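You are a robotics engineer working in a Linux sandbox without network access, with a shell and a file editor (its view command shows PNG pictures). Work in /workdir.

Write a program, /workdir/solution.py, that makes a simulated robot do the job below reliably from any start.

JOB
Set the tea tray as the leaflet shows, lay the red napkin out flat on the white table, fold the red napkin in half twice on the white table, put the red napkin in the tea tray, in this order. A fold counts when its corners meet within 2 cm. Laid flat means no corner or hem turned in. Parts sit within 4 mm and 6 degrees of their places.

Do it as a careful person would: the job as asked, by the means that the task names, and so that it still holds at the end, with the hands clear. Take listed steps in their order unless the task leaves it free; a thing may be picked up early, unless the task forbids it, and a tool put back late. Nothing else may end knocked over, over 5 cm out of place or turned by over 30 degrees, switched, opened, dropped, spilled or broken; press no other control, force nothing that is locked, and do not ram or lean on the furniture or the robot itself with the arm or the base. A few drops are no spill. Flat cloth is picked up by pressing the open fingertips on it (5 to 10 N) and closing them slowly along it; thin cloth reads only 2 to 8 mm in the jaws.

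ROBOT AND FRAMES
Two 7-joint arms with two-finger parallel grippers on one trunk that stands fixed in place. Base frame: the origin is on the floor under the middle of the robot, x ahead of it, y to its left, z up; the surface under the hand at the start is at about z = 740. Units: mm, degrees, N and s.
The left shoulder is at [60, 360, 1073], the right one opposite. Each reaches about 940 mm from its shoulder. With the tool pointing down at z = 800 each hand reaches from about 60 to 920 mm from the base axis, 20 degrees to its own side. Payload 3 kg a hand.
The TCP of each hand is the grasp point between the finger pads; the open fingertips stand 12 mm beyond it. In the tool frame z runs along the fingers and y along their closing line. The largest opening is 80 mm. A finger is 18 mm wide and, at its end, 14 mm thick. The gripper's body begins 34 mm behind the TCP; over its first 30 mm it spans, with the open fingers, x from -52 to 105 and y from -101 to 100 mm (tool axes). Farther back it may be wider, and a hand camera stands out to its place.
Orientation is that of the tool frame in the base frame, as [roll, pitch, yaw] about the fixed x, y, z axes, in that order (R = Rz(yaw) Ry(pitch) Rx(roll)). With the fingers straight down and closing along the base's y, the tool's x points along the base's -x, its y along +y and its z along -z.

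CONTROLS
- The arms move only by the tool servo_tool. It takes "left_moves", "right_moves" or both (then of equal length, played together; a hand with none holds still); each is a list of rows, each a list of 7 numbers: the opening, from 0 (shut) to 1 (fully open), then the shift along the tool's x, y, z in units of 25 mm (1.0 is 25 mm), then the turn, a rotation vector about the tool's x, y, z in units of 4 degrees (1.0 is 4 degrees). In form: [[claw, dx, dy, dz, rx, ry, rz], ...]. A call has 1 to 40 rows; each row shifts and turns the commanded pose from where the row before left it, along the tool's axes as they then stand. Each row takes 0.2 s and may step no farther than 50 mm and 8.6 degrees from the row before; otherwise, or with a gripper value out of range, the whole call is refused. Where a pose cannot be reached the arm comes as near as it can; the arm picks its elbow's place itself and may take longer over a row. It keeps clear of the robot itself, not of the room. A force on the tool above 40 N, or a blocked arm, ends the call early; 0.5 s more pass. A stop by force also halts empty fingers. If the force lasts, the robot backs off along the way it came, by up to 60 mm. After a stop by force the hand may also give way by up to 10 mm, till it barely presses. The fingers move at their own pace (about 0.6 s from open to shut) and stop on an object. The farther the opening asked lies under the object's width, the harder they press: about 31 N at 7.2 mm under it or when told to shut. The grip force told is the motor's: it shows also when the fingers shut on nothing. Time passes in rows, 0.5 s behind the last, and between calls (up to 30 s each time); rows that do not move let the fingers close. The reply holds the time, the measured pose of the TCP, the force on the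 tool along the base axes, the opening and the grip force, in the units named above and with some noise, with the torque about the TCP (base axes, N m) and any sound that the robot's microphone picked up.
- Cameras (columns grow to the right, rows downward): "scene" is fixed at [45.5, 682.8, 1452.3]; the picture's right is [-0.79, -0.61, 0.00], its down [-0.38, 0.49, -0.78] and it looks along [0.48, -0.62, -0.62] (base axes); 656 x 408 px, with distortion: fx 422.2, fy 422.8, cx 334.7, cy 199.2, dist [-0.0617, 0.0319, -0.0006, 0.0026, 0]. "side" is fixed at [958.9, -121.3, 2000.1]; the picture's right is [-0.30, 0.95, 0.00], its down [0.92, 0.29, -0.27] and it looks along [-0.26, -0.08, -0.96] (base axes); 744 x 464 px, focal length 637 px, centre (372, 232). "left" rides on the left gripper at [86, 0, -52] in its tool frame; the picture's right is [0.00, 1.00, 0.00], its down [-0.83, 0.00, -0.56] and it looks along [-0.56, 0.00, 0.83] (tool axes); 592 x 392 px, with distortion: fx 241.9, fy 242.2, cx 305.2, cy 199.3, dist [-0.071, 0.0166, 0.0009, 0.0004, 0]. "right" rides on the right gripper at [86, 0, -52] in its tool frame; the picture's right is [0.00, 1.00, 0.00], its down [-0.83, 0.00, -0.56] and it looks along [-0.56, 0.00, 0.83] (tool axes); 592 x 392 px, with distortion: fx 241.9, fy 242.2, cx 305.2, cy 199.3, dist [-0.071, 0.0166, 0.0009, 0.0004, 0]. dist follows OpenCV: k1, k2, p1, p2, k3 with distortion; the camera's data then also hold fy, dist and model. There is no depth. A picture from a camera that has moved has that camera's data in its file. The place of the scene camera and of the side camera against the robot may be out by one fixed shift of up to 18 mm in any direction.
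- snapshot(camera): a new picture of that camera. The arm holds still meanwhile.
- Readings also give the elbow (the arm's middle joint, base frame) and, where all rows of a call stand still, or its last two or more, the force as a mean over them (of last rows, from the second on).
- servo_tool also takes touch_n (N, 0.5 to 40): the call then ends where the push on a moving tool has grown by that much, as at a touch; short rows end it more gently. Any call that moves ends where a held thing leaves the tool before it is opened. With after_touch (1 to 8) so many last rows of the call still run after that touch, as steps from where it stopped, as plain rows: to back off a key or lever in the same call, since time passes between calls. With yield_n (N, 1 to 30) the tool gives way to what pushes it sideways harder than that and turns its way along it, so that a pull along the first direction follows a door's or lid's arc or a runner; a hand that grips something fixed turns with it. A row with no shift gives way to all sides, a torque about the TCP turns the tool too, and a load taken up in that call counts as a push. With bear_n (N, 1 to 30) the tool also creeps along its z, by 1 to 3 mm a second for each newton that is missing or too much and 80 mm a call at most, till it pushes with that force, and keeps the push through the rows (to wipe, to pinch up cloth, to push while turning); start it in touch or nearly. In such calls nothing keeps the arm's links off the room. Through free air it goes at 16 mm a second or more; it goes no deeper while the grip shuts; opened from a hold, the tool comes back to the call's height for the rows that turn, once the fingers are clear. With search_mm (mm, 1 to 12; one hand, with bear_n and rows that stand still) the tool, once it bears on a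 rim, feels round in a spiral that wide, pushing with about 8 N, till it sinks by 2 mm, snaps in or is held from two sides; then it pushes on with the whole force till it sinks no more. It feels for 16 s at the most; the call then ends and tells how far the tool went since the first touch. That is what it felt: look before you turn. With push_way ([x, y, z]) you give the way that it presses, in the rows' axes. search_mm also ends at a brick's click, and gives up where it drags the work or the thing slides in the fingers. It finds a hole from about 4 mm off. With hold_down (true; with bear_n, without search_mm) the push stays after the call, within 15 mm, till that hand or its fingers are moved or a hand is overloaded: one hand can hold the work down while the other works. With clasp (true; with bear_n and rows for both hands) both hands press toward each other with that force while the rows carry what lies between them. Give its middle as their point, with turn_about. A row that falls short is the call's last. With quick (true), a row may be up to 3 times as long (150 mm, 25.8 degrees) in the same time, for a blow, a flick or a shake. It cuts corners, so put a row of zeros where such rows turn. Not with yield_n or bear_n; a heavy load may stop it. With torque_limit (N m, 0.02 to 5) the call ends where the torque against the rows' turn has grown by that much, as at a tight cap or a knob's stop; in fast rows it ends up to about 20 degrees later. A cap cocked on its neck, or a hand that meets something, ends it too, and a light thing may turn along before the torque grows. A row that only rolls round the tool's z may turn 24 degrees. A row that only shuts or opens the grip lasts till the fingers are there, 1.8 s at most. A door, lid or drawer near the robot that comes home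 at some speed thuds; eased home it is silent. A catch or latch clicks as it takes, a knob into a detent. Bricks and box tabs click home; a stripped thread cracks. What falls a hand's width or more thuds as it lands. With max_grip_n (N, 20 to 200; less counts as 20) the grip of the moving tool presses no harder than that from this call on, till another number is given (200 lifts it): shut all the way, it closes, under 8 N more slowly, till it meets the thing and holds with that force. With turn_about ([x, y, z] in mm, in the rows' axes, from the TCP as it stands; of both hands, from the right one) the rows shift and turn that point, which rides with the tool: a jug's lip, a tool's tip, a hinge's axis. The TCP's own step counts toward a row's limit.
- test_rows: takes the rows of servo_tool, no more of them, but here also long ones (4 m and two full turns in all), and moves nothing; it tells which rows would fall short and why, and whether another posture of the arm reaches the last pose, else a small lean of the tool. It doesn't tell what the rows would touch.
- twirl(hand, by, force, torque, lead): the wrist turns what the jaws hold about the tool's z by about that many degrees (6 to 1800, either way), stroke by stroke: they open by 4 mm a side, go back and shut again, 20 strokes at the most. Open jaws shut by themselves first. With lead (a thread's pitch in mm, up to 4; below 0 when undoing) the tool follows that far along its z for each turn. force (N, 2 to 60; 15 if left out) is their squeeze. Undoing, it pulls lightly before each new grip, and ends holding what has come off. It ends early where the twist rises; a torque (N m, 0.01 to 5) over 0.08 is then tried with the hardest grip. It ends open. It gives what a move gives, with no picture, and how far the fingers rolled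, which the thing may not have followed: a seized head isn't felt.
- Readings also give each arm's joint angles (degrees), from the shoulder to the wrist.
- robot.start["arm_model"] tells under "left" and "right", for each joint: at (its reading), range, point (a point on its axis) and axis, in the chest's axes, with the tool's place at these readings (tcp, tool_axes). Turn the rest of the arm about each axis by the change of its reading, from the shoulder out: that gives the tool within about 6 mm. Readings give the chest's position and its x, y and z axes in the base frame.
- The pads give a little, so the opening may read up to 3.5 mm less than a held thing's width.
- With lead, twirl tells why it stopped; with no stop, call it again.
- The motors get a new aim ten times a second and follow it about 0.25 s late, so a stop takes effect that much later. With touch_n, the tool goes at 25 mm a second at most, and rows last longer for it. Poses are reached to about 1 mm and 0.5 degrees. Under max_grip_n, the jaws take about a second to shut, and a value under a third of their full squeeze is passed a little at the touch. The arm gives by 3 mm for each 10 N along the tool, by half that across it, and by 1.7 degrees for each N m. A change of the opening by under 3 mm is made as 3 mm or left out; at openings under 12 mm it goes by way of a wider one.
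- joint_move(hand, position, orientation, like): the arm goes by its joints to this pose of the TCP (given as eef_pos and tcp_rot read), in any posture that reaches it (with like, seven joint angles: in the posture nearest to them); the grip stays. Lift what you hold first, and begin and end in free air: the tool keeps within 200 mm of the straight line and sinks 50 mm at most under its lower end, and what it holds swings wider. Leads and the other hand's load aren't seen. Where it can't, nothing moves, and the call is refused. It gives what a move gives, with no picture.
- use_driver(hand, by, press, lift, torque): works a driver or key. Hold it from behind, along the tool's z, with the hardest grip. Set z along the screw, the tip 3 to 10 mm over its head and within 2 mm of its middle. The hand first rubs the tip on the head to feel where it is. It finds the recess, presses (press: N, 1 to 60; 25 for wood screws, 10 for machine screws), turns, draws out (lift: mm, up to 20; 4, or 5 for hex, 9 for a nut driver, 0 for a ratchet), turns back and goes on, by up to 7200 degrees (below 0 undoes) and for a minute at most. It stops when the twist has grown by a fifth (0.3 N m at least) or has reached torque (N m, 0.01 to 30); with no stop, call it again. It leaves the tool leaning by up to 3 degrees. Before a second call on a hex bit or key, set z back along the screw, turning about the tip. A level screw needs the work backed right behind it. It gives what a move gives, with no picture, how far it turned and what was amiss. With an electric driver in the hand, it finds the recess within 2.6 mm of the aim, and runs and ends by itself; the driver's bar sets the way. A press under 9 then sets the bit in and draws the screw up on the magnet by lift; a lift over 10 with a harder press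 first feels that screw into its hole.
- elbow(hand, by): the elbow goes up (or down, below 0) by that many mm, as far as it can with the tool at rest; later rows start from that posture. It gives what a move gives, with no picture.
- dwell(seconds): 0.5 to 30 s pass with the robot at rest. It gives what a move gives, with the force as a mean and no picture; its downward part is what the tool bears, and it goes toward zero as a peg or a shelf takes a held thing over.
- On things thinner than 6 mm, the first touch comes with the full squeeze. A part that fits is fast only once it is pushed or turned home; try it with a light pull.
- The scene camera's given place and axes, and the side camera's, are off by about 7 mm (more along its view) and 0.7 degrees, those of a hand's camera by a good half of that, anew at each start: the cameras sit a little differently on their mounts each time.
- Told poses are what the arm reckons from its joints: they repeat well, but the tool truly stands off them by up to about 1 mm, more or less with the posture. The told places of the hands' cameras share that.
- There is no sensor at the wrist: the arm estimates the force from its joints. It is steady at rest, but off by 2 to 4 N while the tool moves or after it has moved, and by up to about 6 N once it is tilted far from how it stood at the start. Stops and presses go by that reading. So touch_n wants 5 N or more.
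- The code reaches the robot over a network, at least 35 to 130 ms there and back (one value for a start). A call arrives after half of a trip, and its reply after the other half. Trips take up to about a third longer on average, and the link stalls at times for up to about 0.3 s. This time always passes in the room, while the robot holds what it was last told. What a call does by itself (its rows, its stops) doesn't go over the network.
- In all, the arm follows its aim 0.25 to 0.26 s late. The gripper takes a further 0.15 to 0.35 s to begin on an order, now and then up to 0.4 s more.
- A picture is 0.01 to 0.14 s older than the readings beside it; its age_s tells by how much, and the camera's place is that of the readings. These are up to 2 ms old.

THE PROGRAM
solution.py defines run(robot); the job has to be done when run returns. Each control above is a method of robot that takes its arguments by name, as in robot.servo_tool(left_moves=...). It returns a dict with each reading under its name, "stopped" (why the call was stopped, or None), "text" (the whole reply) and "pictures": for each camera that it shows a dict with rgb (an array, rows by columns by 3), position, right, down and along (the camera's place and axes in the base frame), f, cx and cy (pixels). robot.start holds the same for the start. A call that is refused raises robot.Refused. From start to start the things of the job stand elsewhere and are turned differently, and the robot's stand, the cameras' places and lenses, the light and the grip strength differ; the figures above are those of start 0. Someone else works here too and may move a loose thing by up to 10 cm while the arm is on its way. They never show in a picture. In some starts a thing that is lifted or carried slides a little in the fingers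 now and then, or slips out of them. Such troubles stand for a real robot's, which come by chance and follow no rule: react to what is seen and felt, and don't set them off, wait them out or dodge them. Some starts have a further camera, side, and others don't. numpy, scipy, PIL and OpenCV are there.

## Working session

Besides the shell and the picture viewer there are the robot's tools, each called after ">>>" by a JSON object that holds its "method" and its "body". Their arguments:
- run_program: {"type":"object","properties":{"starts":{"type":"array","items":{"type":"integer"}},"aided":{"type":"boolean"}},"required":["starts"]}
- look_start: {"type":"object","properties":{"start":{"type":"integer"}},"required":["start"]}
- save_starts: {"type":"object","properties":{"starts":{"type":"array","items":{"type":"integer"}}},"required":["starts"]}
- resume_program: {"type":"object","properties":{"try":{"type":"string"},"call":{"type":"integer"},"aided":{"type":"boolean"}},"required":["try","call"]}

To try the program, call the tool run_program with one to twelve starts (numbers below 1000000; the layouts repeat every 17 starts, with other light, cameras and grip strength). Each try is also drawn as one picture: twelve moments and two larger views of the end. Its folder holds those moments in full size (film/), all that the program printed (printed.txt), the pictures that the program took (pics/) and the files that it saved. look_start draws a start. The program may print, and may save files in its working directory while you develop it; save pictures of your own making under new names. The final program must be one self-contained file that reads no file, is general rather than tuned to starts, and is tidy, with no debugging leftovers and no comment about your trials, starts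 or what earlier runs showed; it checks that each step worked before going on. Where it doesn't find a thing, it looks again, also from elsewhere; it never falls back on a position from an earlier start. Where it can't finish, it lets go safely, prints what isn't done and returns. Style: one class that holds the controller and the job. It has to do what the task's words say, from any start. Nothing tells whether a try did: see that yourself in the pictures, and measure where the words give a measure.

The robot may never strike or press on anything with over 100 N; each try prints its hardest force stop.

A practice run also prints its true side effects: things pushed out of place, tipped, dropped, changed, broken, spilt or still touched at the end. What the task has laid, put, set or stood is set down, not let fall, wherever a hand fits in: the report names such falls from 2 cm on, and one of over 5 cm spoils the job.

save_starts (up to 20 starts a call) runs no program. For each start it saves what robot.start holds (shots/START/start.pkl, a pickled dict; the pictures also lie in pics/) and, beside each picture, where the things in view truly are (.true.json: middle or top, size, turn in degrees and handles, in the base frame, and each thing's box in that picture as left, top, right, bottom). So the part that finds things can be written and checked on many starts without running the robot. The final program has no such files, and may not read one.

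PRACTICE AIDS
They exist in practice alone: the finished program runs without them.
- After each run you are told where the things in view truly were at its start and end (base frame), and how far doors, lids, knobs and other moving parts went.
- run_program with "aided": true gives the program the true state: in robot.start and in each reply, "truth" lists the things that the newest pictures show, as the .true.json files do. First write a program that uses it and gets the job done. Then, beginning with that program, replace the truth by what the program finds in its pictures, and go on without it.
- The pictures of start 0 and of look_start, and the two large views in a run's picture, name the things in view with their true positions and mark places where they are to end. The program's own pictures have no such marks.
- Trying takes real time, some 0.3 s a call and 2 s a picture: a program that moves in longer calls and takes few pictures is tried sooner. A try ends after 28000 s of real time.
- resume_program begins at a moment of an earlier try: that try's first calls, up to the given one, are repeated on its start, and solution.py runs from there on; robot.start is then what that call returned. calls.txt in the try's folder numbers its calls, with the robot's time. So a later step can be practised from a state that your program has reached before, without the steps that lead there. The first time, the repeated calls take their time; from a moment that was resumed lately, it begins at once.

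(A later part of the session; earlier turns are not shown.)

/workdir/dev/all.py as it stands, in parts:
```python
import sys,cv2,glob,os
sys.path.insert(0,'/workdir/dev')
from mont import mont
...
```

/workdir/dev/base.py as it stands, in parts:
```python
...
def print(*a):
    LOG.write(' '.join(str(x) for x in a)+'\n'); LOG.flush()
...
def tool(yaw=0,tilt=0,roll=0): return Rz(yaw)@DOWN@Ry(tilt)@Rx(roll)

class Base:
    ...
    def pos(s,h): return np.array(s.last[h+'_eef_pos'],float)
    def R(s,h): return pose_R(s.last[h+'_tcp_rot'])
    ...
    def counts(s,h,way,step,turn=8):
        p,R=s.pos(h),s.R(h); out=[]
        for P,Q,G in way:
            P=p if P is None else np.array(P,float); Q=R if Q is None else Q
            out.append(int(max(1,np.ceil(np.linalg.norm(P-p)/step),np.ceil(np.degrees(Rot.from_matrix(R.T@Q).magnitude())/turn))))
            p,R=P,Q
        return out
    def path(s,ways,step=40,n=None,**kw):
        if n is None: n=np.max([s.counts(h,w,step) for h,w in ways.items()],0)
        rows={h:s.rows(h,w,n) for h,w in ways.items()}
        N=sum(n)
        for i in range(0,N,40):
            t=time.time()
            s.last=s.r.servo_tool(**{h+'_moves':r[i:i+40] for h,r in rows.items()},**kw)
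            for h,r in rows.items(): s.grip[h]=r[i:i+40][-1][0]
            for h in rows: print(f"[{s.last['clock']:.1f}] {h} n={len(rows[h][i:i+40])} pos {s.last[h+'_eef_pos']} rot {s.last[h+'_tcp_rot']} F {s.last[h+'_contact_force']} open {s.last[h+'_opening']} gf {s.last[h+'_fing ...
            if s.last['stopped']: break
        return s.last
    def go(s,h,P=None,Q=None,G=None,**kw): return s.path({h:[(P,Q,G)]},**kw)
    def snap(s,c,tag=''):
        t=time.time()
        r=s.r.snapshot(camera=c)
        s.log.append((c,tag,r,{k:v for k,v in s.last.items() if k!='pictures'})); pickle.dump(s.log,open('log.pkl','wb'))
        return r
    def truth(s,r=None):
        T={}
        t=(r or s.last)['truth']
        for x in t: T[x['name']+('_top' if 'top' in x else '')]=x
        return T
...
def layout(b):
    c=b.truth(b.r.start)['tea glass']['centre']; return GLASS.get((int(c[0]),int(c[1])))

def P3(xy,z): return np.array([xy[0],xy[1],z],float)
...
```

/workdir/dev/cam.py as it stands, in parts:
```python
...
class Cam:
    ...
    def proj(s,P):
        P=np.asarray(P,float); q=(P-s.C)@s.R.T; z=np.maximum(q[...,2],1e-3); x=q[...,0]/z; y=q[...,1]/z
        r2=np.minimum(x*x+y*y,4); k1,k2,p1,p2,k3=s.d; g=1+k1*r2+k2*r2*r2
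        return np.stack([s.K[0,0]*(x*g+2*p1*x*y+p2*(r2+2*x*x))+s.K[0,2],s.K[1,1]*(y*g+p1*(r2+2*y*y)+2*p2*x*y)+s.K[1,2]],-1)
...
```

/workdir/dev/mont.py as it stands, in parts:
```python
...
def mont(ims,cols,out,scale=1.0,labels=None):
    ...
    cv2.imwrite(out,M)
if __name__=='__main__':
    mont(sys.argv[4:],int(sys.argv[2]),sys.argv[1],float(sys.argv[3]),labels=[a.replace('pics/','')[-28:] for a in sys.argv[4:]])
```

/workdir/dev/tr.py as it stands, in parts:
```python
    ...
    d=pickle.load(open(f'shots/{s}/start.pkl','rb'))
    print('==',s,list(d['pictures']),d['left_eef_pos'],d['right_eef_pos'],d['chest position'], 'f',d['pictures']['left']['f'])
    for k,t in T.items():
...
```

View /workdir/v/a.png

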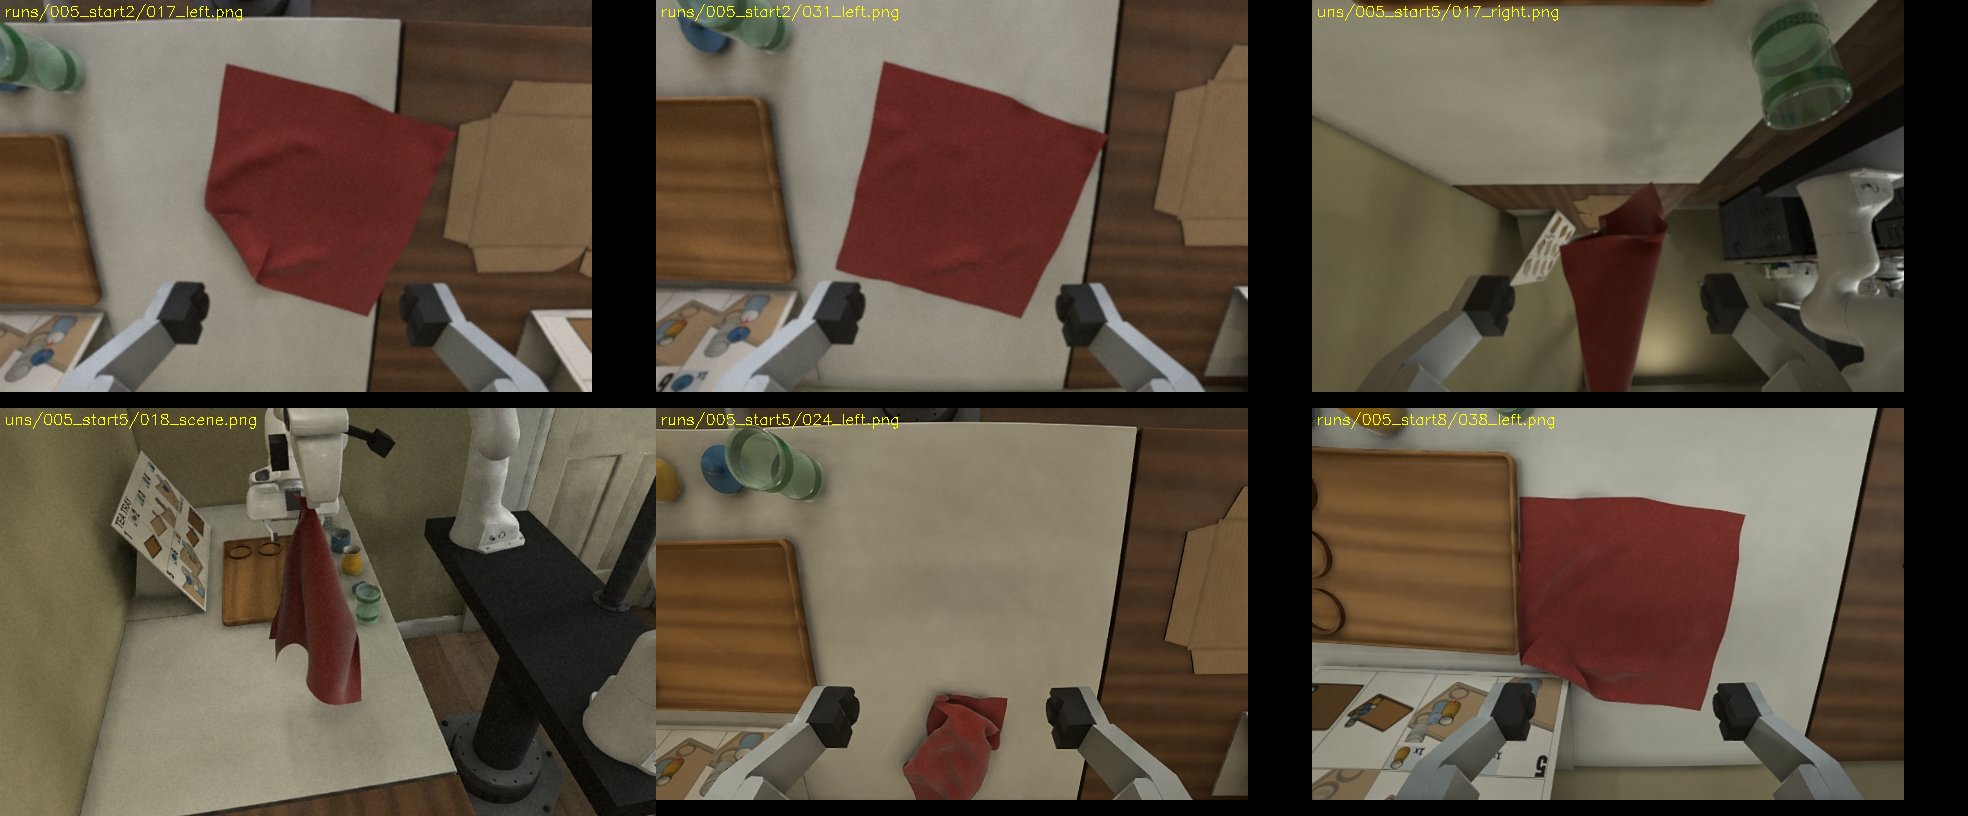

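```bash
cd /workdir; python3 - <<'E'
import sys,pickle; sys.path.insert(0,'dev')
from cam import *; from mont import mont
L=pickle.load(open('runs/005_start6/log.pkl','rb'))
print([t for c,t,r,l in L])
ims=[r['pictures']['right']['rgb'][:,:,::-1] for c,t,r,l in L]
mont(ims[:9],3,'v/a.png',0.9)
g=lambda im:(255*(im/im.max())**0.7).astype(np.uint8)
mont([g(im[90:330,205:405]) for im in ims[11::3]]+[g(im[90:330,205:405]) for im in ims[10::3]],5,'v/b.png',1.9)
E
```

```text
['tray', 'tray', 'tray', 'tray', 'tray', 'tray', 'tray', 'tray', 'tray', 'tea infuser', 'tea infuser', 'tea infuser', 'sugar pot', 'sugar pot', 'sugar pot', 'milk jug', 'milk jug', 'milk jug', 'sugar pot lid', 'sugar pot lid', 'sugar pot lid', 'tea glass', 'tea glass', 'tea glass']
```

View /workdir/v/a.png

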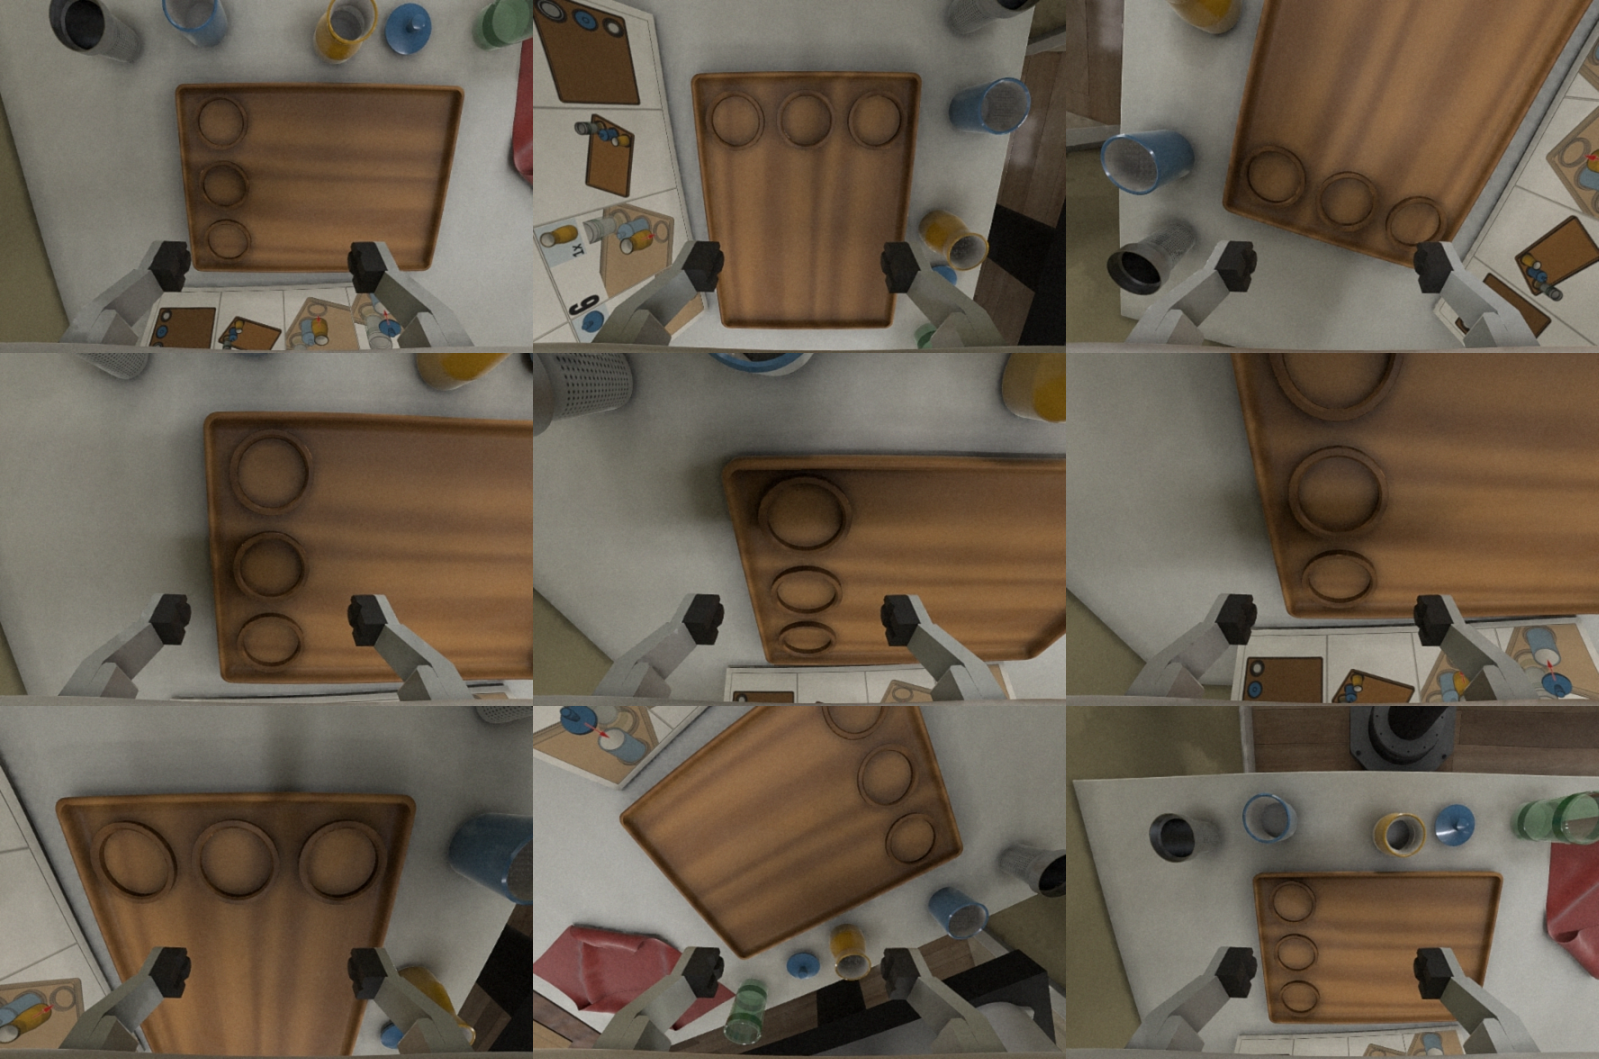

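View /workdir/v/b.png

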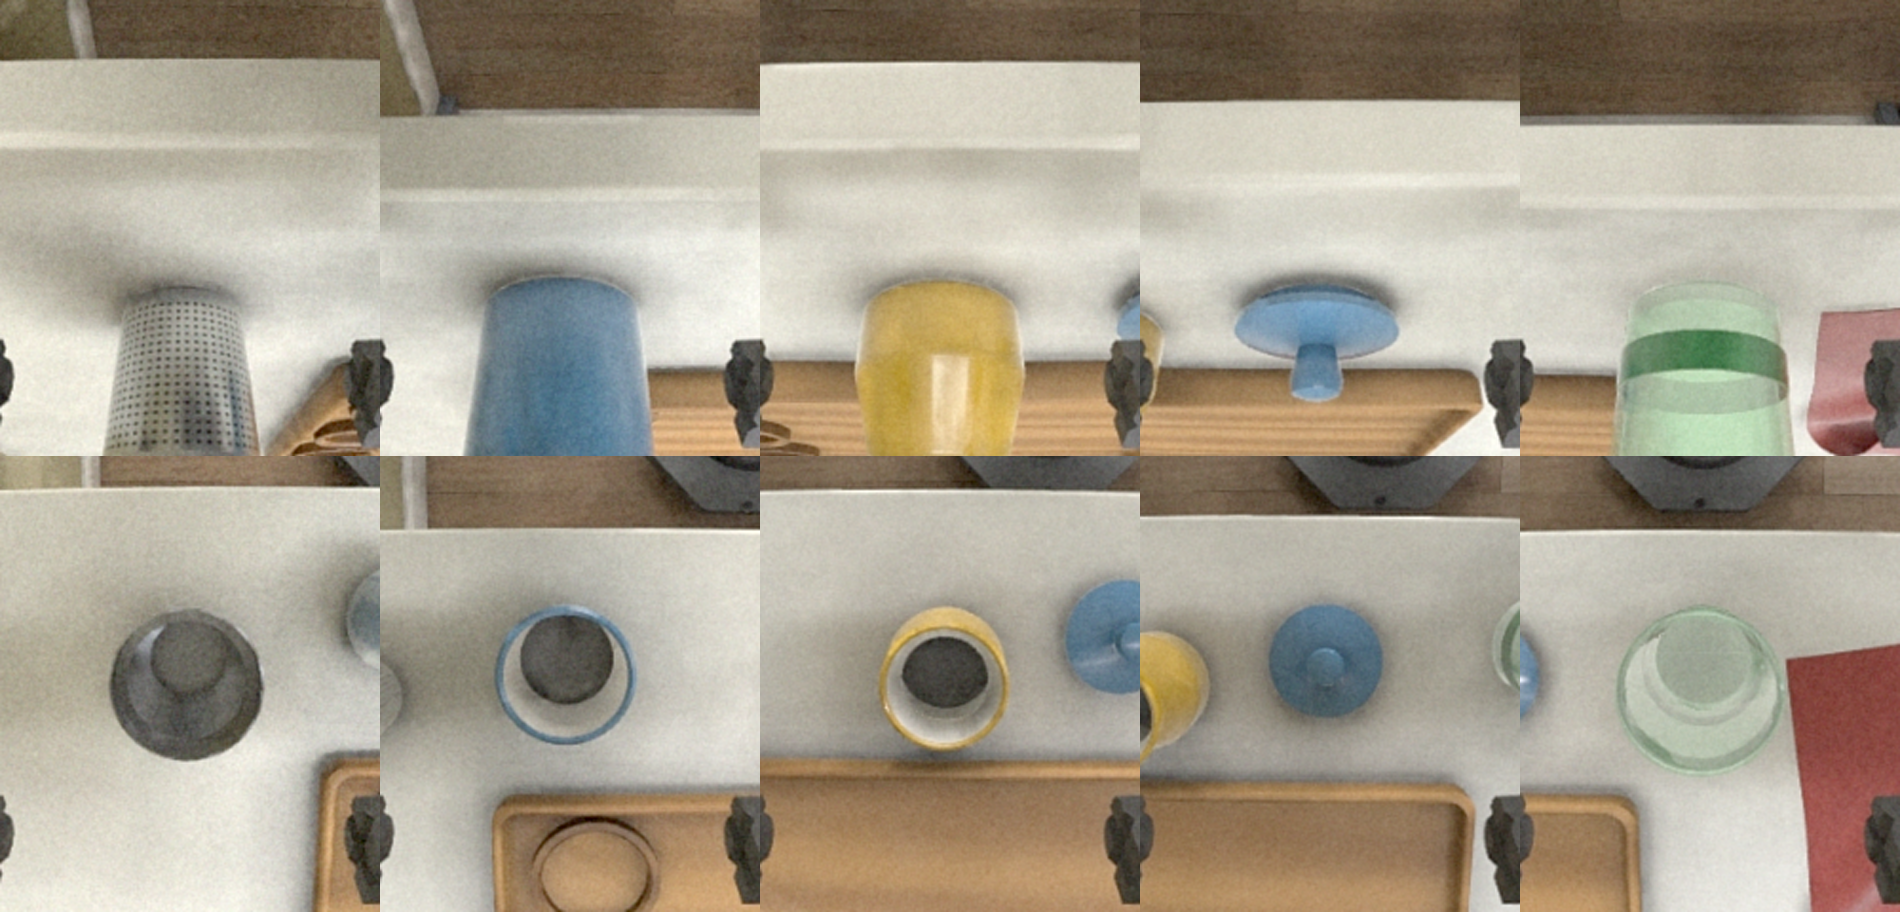

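```bash
cd /workdir; cat > dev/calib.py <<'E'
import sys,pickle; sys.path.insert(0,'/workdir/dev')
from cam import *; from mont import mont
from scipy.optimize import least_squares
from scipy.spatial.transform import Rotation as Rot
from scipy.ndimage import map_coordinates, gaussian_filter1d
import copy
def fixed(c,m):
    d=copy.copy(c); d.C=c.C+m[:3]@c.R; d.R=Rot.from_rotvec(np.radians(m[3:6])).as_matrix()@c.R; return d
def outline(p,hx=135,hy=185,z=759):
    P=[];N=[]
    for s in(-1,1):
        for t in np.arange(-165,166,8.): P.append([s*hx,t]);N.append([s,0])
        for t in np.arange(-116,117,8.): P.append([t,s*hy]);N.append([0,s])
    a=np.radians(p[2]);R=np.array([[np.cos(a),-np.sin(a)],[np.sin(a),np.cos(a)]])
    P=np.array(P)@R.T+p[:2];N=np.array(N)@R.T
    return np.c_[P,np.full(len(P),z)],np.c_[N,np.zeros(len(P))]
def edges(c,P,N,rng):
    uv=c.proj(P); T=np.c_[-N[:,1],N[:,0],N[:,2]]; t=c.proj(P+T)-uv; t/=np.linalg.norm(t,axis=1)[:,None]+1e-9
    n=np.c_[t[:,1],-t[:,0]]; n*=np.sign(((c.proj(P+N)-uv)*n).sum(1))[:,None]
    s=np.arange(-rng-4,rng+4.01,.25)
    q=uv[:,None,None]+s[None,:,None,None]*n[:,None,None]+np.arange(-2,3)[None,None,:,None]*t[:,None,None]
    im=c.rgb.astype(np.float32)
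    pr=np.stack([map_coordinates(im[...,k],[q[...,1],q[...,0]],order=1).mean(2) for k in range(3)],-1)
    g=gaussian_filter1d(pr[...,2]+pr[...,1],3,axis=1,order=1)
    wood=(pr[...,0]-pr[...,2])/(pr.sum(-1)+10)
    dw=np.roll(wood,14,1)-np.roll(wood,-14,1)
    sc=g*(dw>0.1); sc[:,:16]=0; sc[:,-16:]=0
    i=sc.argmax(1); k=np.arange(len(i)); i=np.clip(i,1,len(s)-2)
    a,b,d=g[k,i-1],g[k,i],g[k,i+1]; off=np.clip(.5*(a-d)/(a-2*b+d-1e-9),-1,1)
    e=uv+(s[i]+off*.25)[:,None]*n
    ok=(sc[k,i]>2)&(uv[:,0]>10)&(uv[:,0]<582)&(uv[:,1]>10)&(uv[:,1]<380)&~((uv[:,1]>255)&(abs(abs(uv[:,0]-305)-115-np.maximum(uv[:,1]-290,0)*1.0)<55))
    return e,n,ok
def fit(cams,p0,free=False,verbose=False):
    x=np.r_[p0,np.zeros(6),135,185,759.]
    sig=np.r_[1e3,1e3,1e3,3,3,3,.4,.4,.4,*((5,5,5) if free else (1e-3,1e-3,1e-3))]; x0=x.copy()
    for rng in(14,6,3,3):
        P,N=outline(x[:3],*x[9:]); E=[edges(fixed(c,x[3:9]),P,N,rng) for c in cams]
        def res(x):
            P,N=outline(x[:3],*x[9:])
            return np.concatenate([((fixed(c,x[3:9]).proj(P)-e)*n).sum(1)[ok] for c,(e,n,ok) in zip(cams,E)]+[(x-x0)/sig*.3])
        r=least_squares(res,x,loss='soft_l1',f_scale=.5); x=r.x
    if verbose:
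        P,N=outline(x[:3],*x[9:])
        print('  per view',[(int(ok.sum()),round(float(np.median(abs(((fixed(c,x[3:9]).proj(P)-e)*n).sum(1)[ok]))),2)) for c,(e,n,ok) in zip(cams,E)])
    return x
if __name__=='__main__':
  np.set_printoptions(precision=2,suppress=True,linewidth=200)
  for s,p0 in((6,[625,-210,0]),(10,[675,-210,0])):
    L=pickle.load(open(f'runs/005_start{s}/log.pkl','rb')); cams=[Cam(r['pictures']['right']) for c,t,r,l in L]
    print('age',[r['pictures']['right']['age_s'] for c,t,r,l in L[:6]], [np.round(np.linalg.norm(Cam(r['pictures']['right']).C-l['right_eef_pos']-Rot.from_euler('xyz',l['right_tcp_rot'],degrees=True).apply([86,0,-52])),1).item() for c,t,r,l in L[:9]])
    for ids,free in(([0,1,2,3,4,5,6,7,8],1),([0,1,2,3,5,6,7],1),([0,1,2,3,5,6,7],0),([0,1,2],0),([0,1,3],0),([1,2,3],0),([0,7,3],0),([3,5,6,2],0)):
        print(ids,fit([cams[i] for i in ids],np.array(p0,float),free,len(ids)>8))
E
python3 dev/calib.py
```

```text
age [0.033, 0.03, 0.029, 0.028, 0.042, 0.047] [1.7, 0.9, 1.9, 1.1, 0.8, 1.6, 0.8, 1.1, 1.3]
  per view [(119, 0.29), (117, 0.19), (79, 0.2), (78, 0.18), (52, 0.79), (40, 0.43), (72, 0.32), (108, 0.16), (108, 0.44)]
[0, 1, 2, 3, 4, 5, 6, 7, 8] [ 624.79 -210.72    0.24    3.62    2.91   -6.94   -0.23    0.23    0.22  133.76  183.42  761.5 ]
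[0, 1, 2, 3, 5, 6, 7] [ 624.85 -210.8     0.15    3.62    2.1    -5.49   -0.21    0.24    0.12  133.93  183.56  759.61]
[0, 1, 2, 3, 5, 6, 7] [ 624.96 -210.24    0.17    3.33    1.65   -6.84   -0.14    0.21    0.14  135.    185.    759.  ]
[0, 1, 2] [ 624.73 -210.25    0.37    3.61    1.61   -6.89   -0.14    0.19    0.32  135.    185.    759.  ]
[0, 1, 3] [ 624.94 -210.26    0.19    3.3     1.83   -6.63   -0.19    0.17    0.15  135.    185.    759.  ]
[1, 2, 3] [ 625.57 -210.23   -0.15    4.38    1.81   -6.77   -0.19    0.41   -0.15  135.    185.    759.  ]
[0, 7, 3] [ 624.99 -210.02    0.73    3.06    4.45   -6.63   -0.51    0.08    0.65  135.    185.    759.  ]
[3, 5, 6, 2] [ 623.95 -209.74    0.59    3.73    2.14   -6.62   -0.3     0.24    0.57  135.    185.    759.  ]
age [0.02, 0.043, 0.035, 0.034, 0.022, 0.02] [1.8, 1.4, 0.6, 1.0, 0.7, 1.3, 1.1, 1.1, 1.0]
  per view [(119, 0.22), (114, 0.53), (78, 0.33), (76, 0.43), (55, 0.75), (36, 0.26), (64, 0.64), (107, 0.22), (108, 0.53)]
[0, 1, 2, 3, 4, 5, 6, 7, 8] [ 676.43 -211.13   -0.16    3.66   -0.14   -6.09   -0.03   -0.32    0.4   132.84  182.97  763.98]
[0, 1, 2, 3, 5, 6, 7] [ 676.34 -210.83   -0.04    3.9    -1.12   -4.59   -0.01   -0.28    0.46  133.72  183.68  761.06]
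[0, 1, 2, 3, 5, 6, 7] [ 676.34 -210.26    0.13    3.8    -2.06   -4.63    0.06   -0.31    0.58  135.    185.    759.  ]
[0, 1, 2] [ 677.65 -210.59   -0.82    4.64   -2.93   -4.95    0.17   -0.12   -0.2   135.    185.    759.  ]
[0, 1, 3] [ 677.74 -210.59   -0.85    4.9    -1.91   -4.96    0.01   -0.07   -0.27  135.    185.    759.  ]
[1, 2, 3] [ 677.55 -210.44   -0.73    4.67   -2.59   -4.42    0.12   -0.11   -0.22  135.    185.    759.  ]
[0, 7, 3] [ 677.02 -211.24   -0.55    3.68   -1.72   -4.9    -0.08   -0.16   -0.02  135.    185.    759.  ]
[3, 5, 6, 2] [ 676.   -209.96    0.16    3.75   -1.81   -4.15   -0.02   -0.34    0.62  135.    185.    759.  ]
```

```bash
cd /workdir; python3 - <<'E'
import sys,pickle; sys.path.insert(0,'dev')
from calib import *
np.set_printoptions(precision=2,suppress=True,linewidth=200)
for s in (6,10):
    L=pickle.load(open(f'runs/005_start{s}/log.pkl','rb'))
    for c,t,r,l in L[:10]:
        c=Cam(r['pictures']['right']); R=Rot.from_euler('xyz',l['right_tcp_rot'],degrees=True).as_matrix()
        print((c.C-l['right_eef_pos'])@R, (c.R@R)[2], (c.R@R)[0], l['right_eef_pos'])
print(L[0][2]['text'], L[0][2]['taken'])
for s in range(17):
    d=pickle.load(open(f'shots/{s}/start.pkl','rb')); o=[]
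    for h in ('left','right'):
        c=Cam(d['pictures'][h]); R=Rot.from_euler('xyz',d[h+'_tcp_rot'],degrees=True).as_matrix(); o+=[(c.C-d[h+'_eef_pos'])@R,c.K[0,0]]
    if s<6: print(*o)
E
```

```text
[ 86.35  -0.68 -50.52] [-0.56  0.    0.83] [0. 1. 0.] [605.0, -269.6, 960.1]
[ 86.34   0.39 -51.26] [-0.56 -0.    0.83] [-0.  1.  0.] [625.5, -270.3, 940.2]
[ 86.58  -1.41 -50.88] [-0.56  0.    0.83] [ 0.  1. -0.] [605.1, -310.8, 899.5]
[ 86.24   0.06 -50.89] [-0.56 -0.    0.83] [-0.  1.  0.] [604.9, -339.4, 860.2]
[ 86.81   0.01 -52.15] [-0.56 -0.    0.83] [-0.  1.  0.] [539.6, -339.9, 839.6]
[ 86.27   0.01 -50.45] [-0.56 -0.    0.83] [0. 1. 0.] [645.5, -340.6, 840.5]
[ 86.01  -0.14 -51.21] [-0.56  0.    0.83] [0. 1. 0.] [594.6, -319.4, 849.4]
[ 86.32   0.18 -50.98] [-0.56 -0.    0.83] [-0.  1.  0.] [594.8, -210.1, 961.1]
[ 86.81  -0.37 -51.1 ] [-0.56  0.    0.83] [0. 1. 0.] [496.1, -270.1, 979.2]
[ 86.29  -0.31 -50.85] [-0.56 -0.    0.83] [0. 1. 0.] [436.8, -465.2, 890.0]
[ 85.75   0.5  -50.32] [-0.56 -0.    0.83] [0. 1. 0.] [655.0, -269.9, 961.5]
[ 86.37  -0.69 -50.89] [-0.56 -0.    0.83] [-0.  1.  0.] [674.8, -270.3, 938.8]
[ 86.01   0.08 -51.43] [-0.56  0.    0.83] [ 0.  1. -0.] [654.9, -309.2, 899.1]
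[ 85.55  -0.25 -51.12] [-0.56 -0.    0.83] [-0.  1.  0.] [655.1, -340.2, 861.4]
[ 86.21  -0.35 -51.45] [-0.56 -0.    0.83] [0. 1. 0.] [590.8, -340.0, 839.4]
[ 86.49  -0.13 -50.85] [-0.56 -0.    0.83] [0. 1. 0.] [694.9, -339.7, 840.2]
[ 86.48  -0.14 -51.06] [-0.56 -0.    0.83] [-0.  1.  0.] [644.7, -319.9, 850.1]
[ 86.12  -0.04 -50.92] [-0.56  0.    0.83] [ 0.  1. -0.] [645.8, -210.6, 959.5]
[ 85.89  -0.59 -51.21] [-0.56  0.    0.83] [0. 1. 0.] [544.2, -268.8, 979.9]
[ 86.5    0.07 -50.8 ] [-0.56 -0.    0.83] [-0.  1.  0.] [538.6, -453.4, 889.2]
taken 
[ 85.8   1.4 -52. ] 241.9 [ 86.29   0.1  -50.75] 241.9
[ 87.4   1.1 -51.9] 241.9 [ 85.69   0.   -51.05] 241.9
[ 85.1   -0.05 -52.3 ] 241.9 [ 86.5  -0.1 -51.2] 241.9
[ 87.9   -0.65 -51.7 ] 241.9 [ 86.2    0.55 -51.2 ] 241.9
[ 85.31   0.7  -51.85] 241.9 [ 86.1   -0.35 -51.  ] 241.9
[ 86.    -1.09 -51.9 ] 241.9 [ 86.3  -0.1 -51.1] 241.9
```

```bash
cd /workdir; cat > dev/prof.py <<'E'
import sys,pickle; sys.path.insert(0,'/workdir/dev')
from calib import *
L=pickle.load(open('runs/005_start6/log.pkl','rb')); m=np.array([3.6,2.1,-5.5,-.21,.24,.12])
T={t['name']:t for t in L[0][2]['truth'] if 'centre' in t}
T['tea glass']={'centre':[416,10]}
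PR={'tea infuser':[(20,0),(20,10),(23,52),(28,60),(28,72)],'sugar pot':[(26,0),(28.5,8),(28.5,55)],'milk jug':[(26,0),(28.3,20),(22,55),(26,69)],'sugar pot lid':[(24,0),(29,8),(8,16),(8,31)],'tea glass':[(26,0),(29,88)]}
ims=[]
for j in (2,0):
  for i,k in enumerate(PR):
    c=fixed(Cam(L[9+3*i+j][2]['pictures']['right']),m); x,y=T[k]['centre'][:2]
    S=3 if j==2 else 3.6; u,v=c.proj([x,y,775]); u=int(u); v=int(v)
    im=cv2.resize((255*(c.rgb[:,:,::-1]/c.rgb.max())**.7).astype(np.uint8),None,fx=S,fy=S,interpolation=cv2.INTER_CUBIC)
    for r,z in PR[k]:
        for a in np.radians(np.arange(0,360,15)):
            q=(c.proj([x+r*np.cos(a),y+r*np.sin(a),740+z])+.5)*S-.5; cv2.circle(im,(int(q[0]+.5),int(q[1]+.5)),1,(0,0,255),-1)
    im=cv2.copyMakeBorder(im,300,300,300,300,0)
    ims.append(im[int(v*S)+300-250:int(v*S)+300+250,int(u*S)+300-195:int(u*S)+300+195][::-1,::-1])
mont(ims,5,'v/a.png')
E
python3 dev/prof.py
```

```text
(no output)
```

View /workdir/v/a.png

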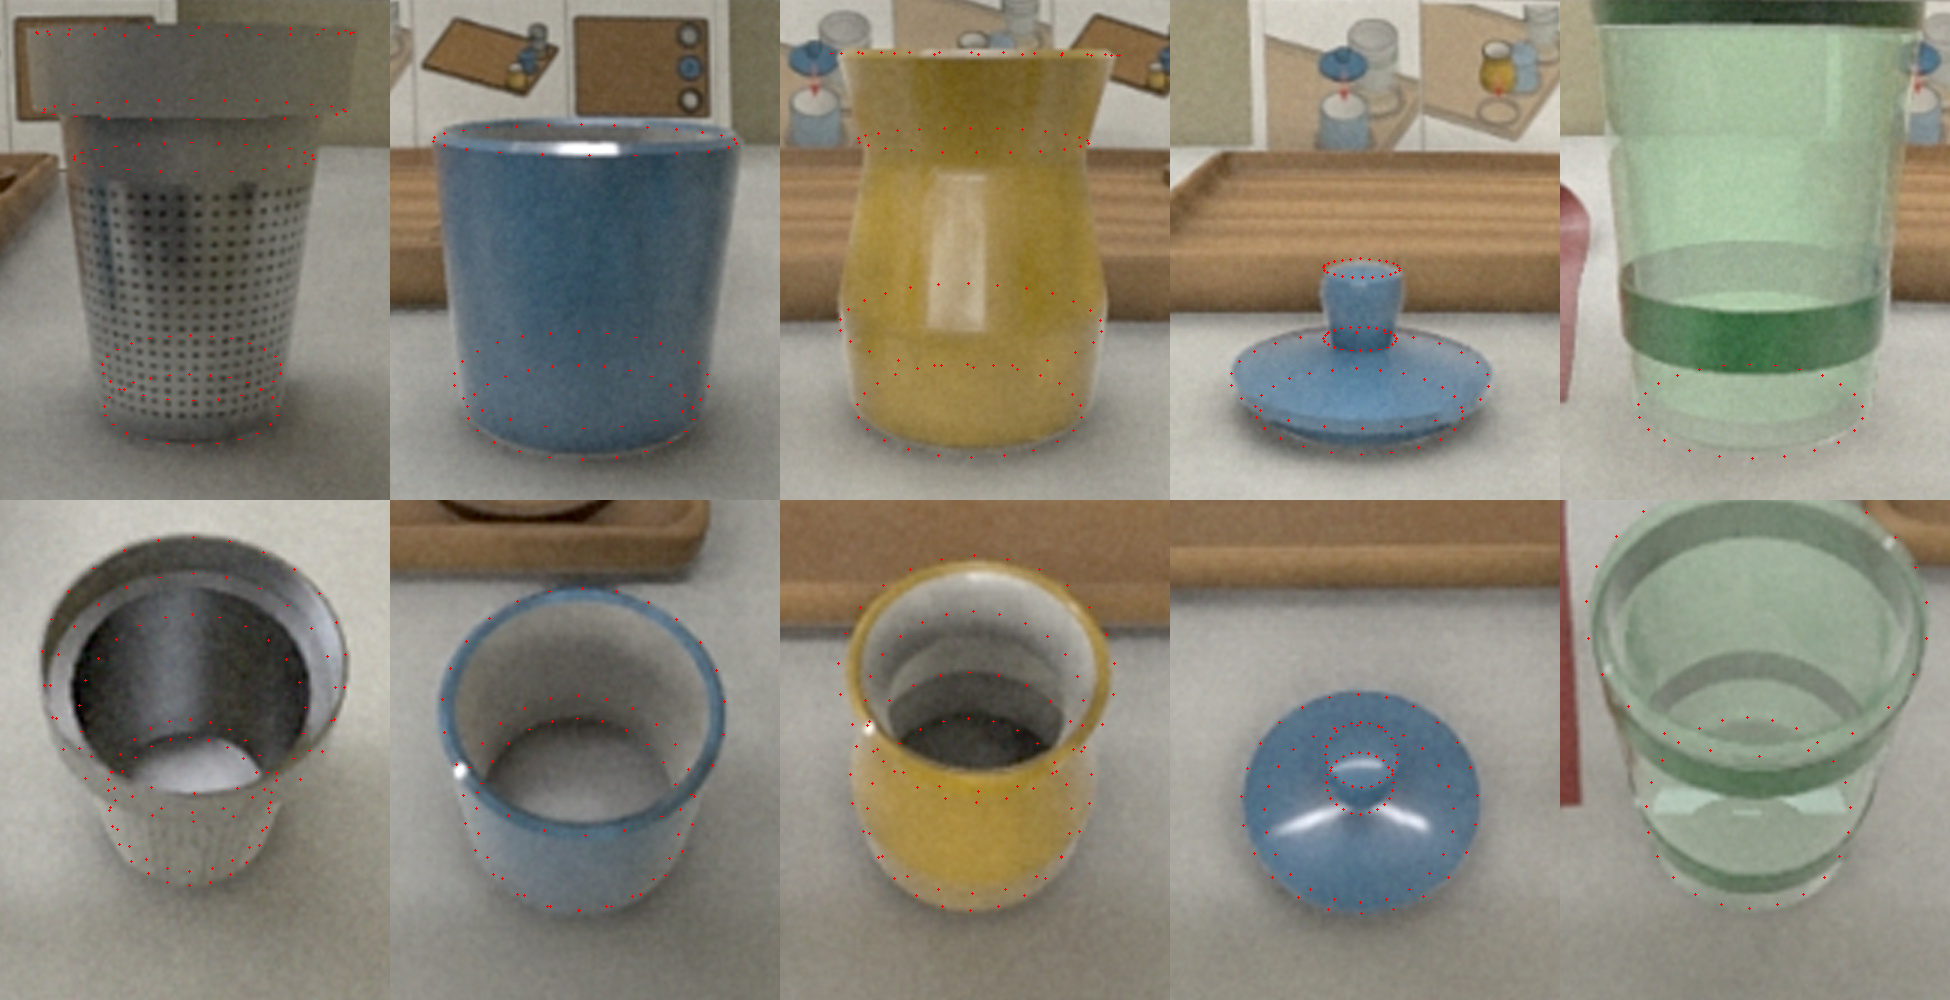

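```bash
cd /workdir; cat > dev/ring.py <<'E'
import sys,pickle; sys.path.insert(0,'/workdir/dev')
from calib import *
np.set_printoptions(precision=2,suppress=True,linewidth=200)
for s,p0 in((6,[625,-210,0]),(10,[675,-210,0])):
    L=pickle.load(open(f'runs/005_start{s}/log.pkl','rb')); cams=[Cam(r['pictures']['right']) for c,t,r,l in L]
    x=fit([cams[i] for i in(0,1,2,3,5,6,7)],np.array(p0,float),1)
    cs=[fixed(c,x[3:9]) for c in cams[:8]]
    a=np.radians(np.arange(0,360,6)); U=np.c_[np.cos(a),np.sin(a),0*a]
    from scipy.optimize import minimize
    from scipy.ndimage import gaussian_filter
    ims=[gaussian_filter(np.log(c.rgb.astype(float).sum(2)+10),.6) for c in cs]
    def smp(c,im,P):
        q=c.proj(P); return map_coordinates(im,[q[:,1],q[:,0]],order=1,mode='nearest')
    for dx in(85,0,-85):
        def cost(p):
            t=0
            for c,im in zip(cs,ims):
                C=np.array([p[0],p[1],p[2]]); v=((c.C-C)[:2]@U[:,:2].T)/np.linalg.norm(c.C-C)
                t+=((smp(c,im,C+U*(p[3]+.6))-smp(c,im,C+U*(p[3]-.6)))*(v<-.1)).sum()+((smp(c,im,C+U*(p[4]-.6))-smp(c,im,C+U*(p[4]+.6)))*(v>.1)).sum()
            return -t
        r=minimize(cost,[x[0]+dx,x[1]-131,755,30,35],method='Powell'); q=r.x
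        a_=np.radians(x[2]); R=np.array([[np.cos(a_),-np.sin(a_)],[np.sin(a_),np.cos(a_)]])
        print(s,(q[:2]-x[:2])@R,q[2:],x[-1],r.fun)
E
python3 dev/ring.py
```

```text
6 [  86.25 -128.95] [753.5   29.46  34.67] 759.6074226152435 -95.24549800782285
6 [  -0.58 -129.06] [753.65  29.45  34.91] 759.6074226152435 -92.44538046380549
6 [ -87.09 -128.97] [752.21  29.96  34.92] 759.6074226152435 -92.10357815061597
10 [  85.81 -128.81] [754.81  29.87  34.42] 761.0557089468194 -68.21759610894875
10 [  -0.96 -129.07] [755.    29.72  34.63] 761.0557089468194 -75.58920462489509
10 [ -87.68 -129.05] [754.43  29.87  34.83] 761.0557089468194 -76.92033663650764
```

```bash
cd /workdir; python3 - <<'E'
s=open('dev/base.py').read()
s=s.replace("""            if s.last['stopped']: break
""","""            extra=[l for l in s.last['text'].split('\\n') if not l.startswith(('left','right','clock','chest'))]
            if extra: print('   TEXT',extra)
            if s.last['stopped']: break
""")
open('dev/base.py','w').write(s)
E
cat > dev/e5.py <<'E'
PARTS=[('tea glass',68,0,86.5,7),('tea infuser',72,0,86.5,35),('sugar pot',44,-8,0,7),('sugar pot lid',26,0,0,56),('milk jug',54,0,-86.5,7)]
def still(b,h,n=2): b.path({h:[(None,None,None)]},n=[n])
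def goto(b,h,pts,step=45,**kw):
    way=pts+[(pts[-1][0],pts[-1][1],None)]*1
    n=b.counts(h,way,step); n[-1]=2
    b.path({h:way},n=n,**kw)
def run(robot):
    b=Base(robot); L=layout(b)
    T=b.truth(robot.start); tray=np.array(T['tea tray']['centre'])
    def look(tag):
        r=b.snap('right',tag); T.update(b.truth(r)); return r
    goto(b,'left',[([520,400,1060],tool(0,20),1)]); b.snap('left','survey')
    goto(b,'right',[([520,-230,1080],tool(0,20),1)]); look('survey')
    if L in(0,1,2):
        for t in(.5,.5,1):
            b.last=robot.dwell(seconds=t); print('dwell',b.pos('right'),b.last['right_tcp_rot'],look('dwell')['pictures']['right']['position'])
    for tag,(dx,dy,z,yaw,tilt) in [('over',(-130,120,980,0,20)),('over',(-130,-140,980,0,20)),('tray',(-20,-100,910,-60,15)),('tray',(-10,-70,920,0,25)),('tray',(-10,-60,920,90,20))]:
        goto(b,'right',[(tray+[dx,dy,z-750],tool(yaw,tilt),1)]); r=look(tag)
        print('cam',r['pictures']['right']['position'])
    for name,hz,tilt,rx,seat in PARTS:
        Q=tool(0,tilt); H=T[name]['size'][2]; w=.55 if 'lid' in name else 1
        for k in range(3):
            c=np.array(T[name]['centre'])
            goto(b,'right',[(P3(b.pos('right'),max(b.pos('right')[2],890)),None,None),(P3(c,890),Q,w),(P3(c,740+H+45),Q,w)]); look('hover '+name)
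            if np.linalg.norm(np.array(T[name]['centre'])-c)>2: print('MOVED',name,c,T[name]['centre']); continue
            goto(b,'right',[(P3(c,740+hz),Q,w)],step=15); look('at '+name)
            if np.linalg.norm(np.array(T[name]['centre'])-c)>2: print('MOVED late',name,c,T[name]['centre']); continue
            break
        b.path({'right':[(None,None,0),(None,None,0)]},n=[1,1]); look('grip '+name)
        def rel(tag):
            t=T[name]; print('HELD',tag,name,np.round(np.array(t['centre'])-b.pos('right')+[0,0,hz-H/2],1),'tilt',t['tilt'],'open',b.last['right_opening'])
        rel('grip')
        goto(b,'right',[(P3(c,740+hz+25),Q,0)],step=15); look('lift '+name); rel('lift')
        goal=np.array(T['tea tray']['centre'])+[rx,-129,0]
        up=740+hz+115
        goto(b,'right',[(P3(c,up),Q,0),(P3(goal,up),Q,0),(P3(goal,740+hz+seat+(75 if 'inf' in name else 25)),Q,0)],step=30); look('above '+name); rel('above')
        b.go('right',P3(goal,740+hz+seat-4),Q,step=4,touch_n=6); look('down '+name); rel('down')
        print('SEAT',name,b.pos('right')[2]-740-hz,T[name]['centre'],goal)
        b.path({'right':[(None,None,w),(None,None,w)]},n=[2,1])
        goto(b,'right',[(P3(goal,900),Q,w)],step=30); look('done '+name)
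        print('DONE',name,np.array(T[name]['centre'])-goal,T[name]['tilt'],T[name]['foot_top_z'])
    goto(b,'right',[(tray+[-60,-40,170],tool(0,10),1)]); look('final')
E
cat dev/base.py dev/e5.py > solution.py
```

```text
(no output)
```

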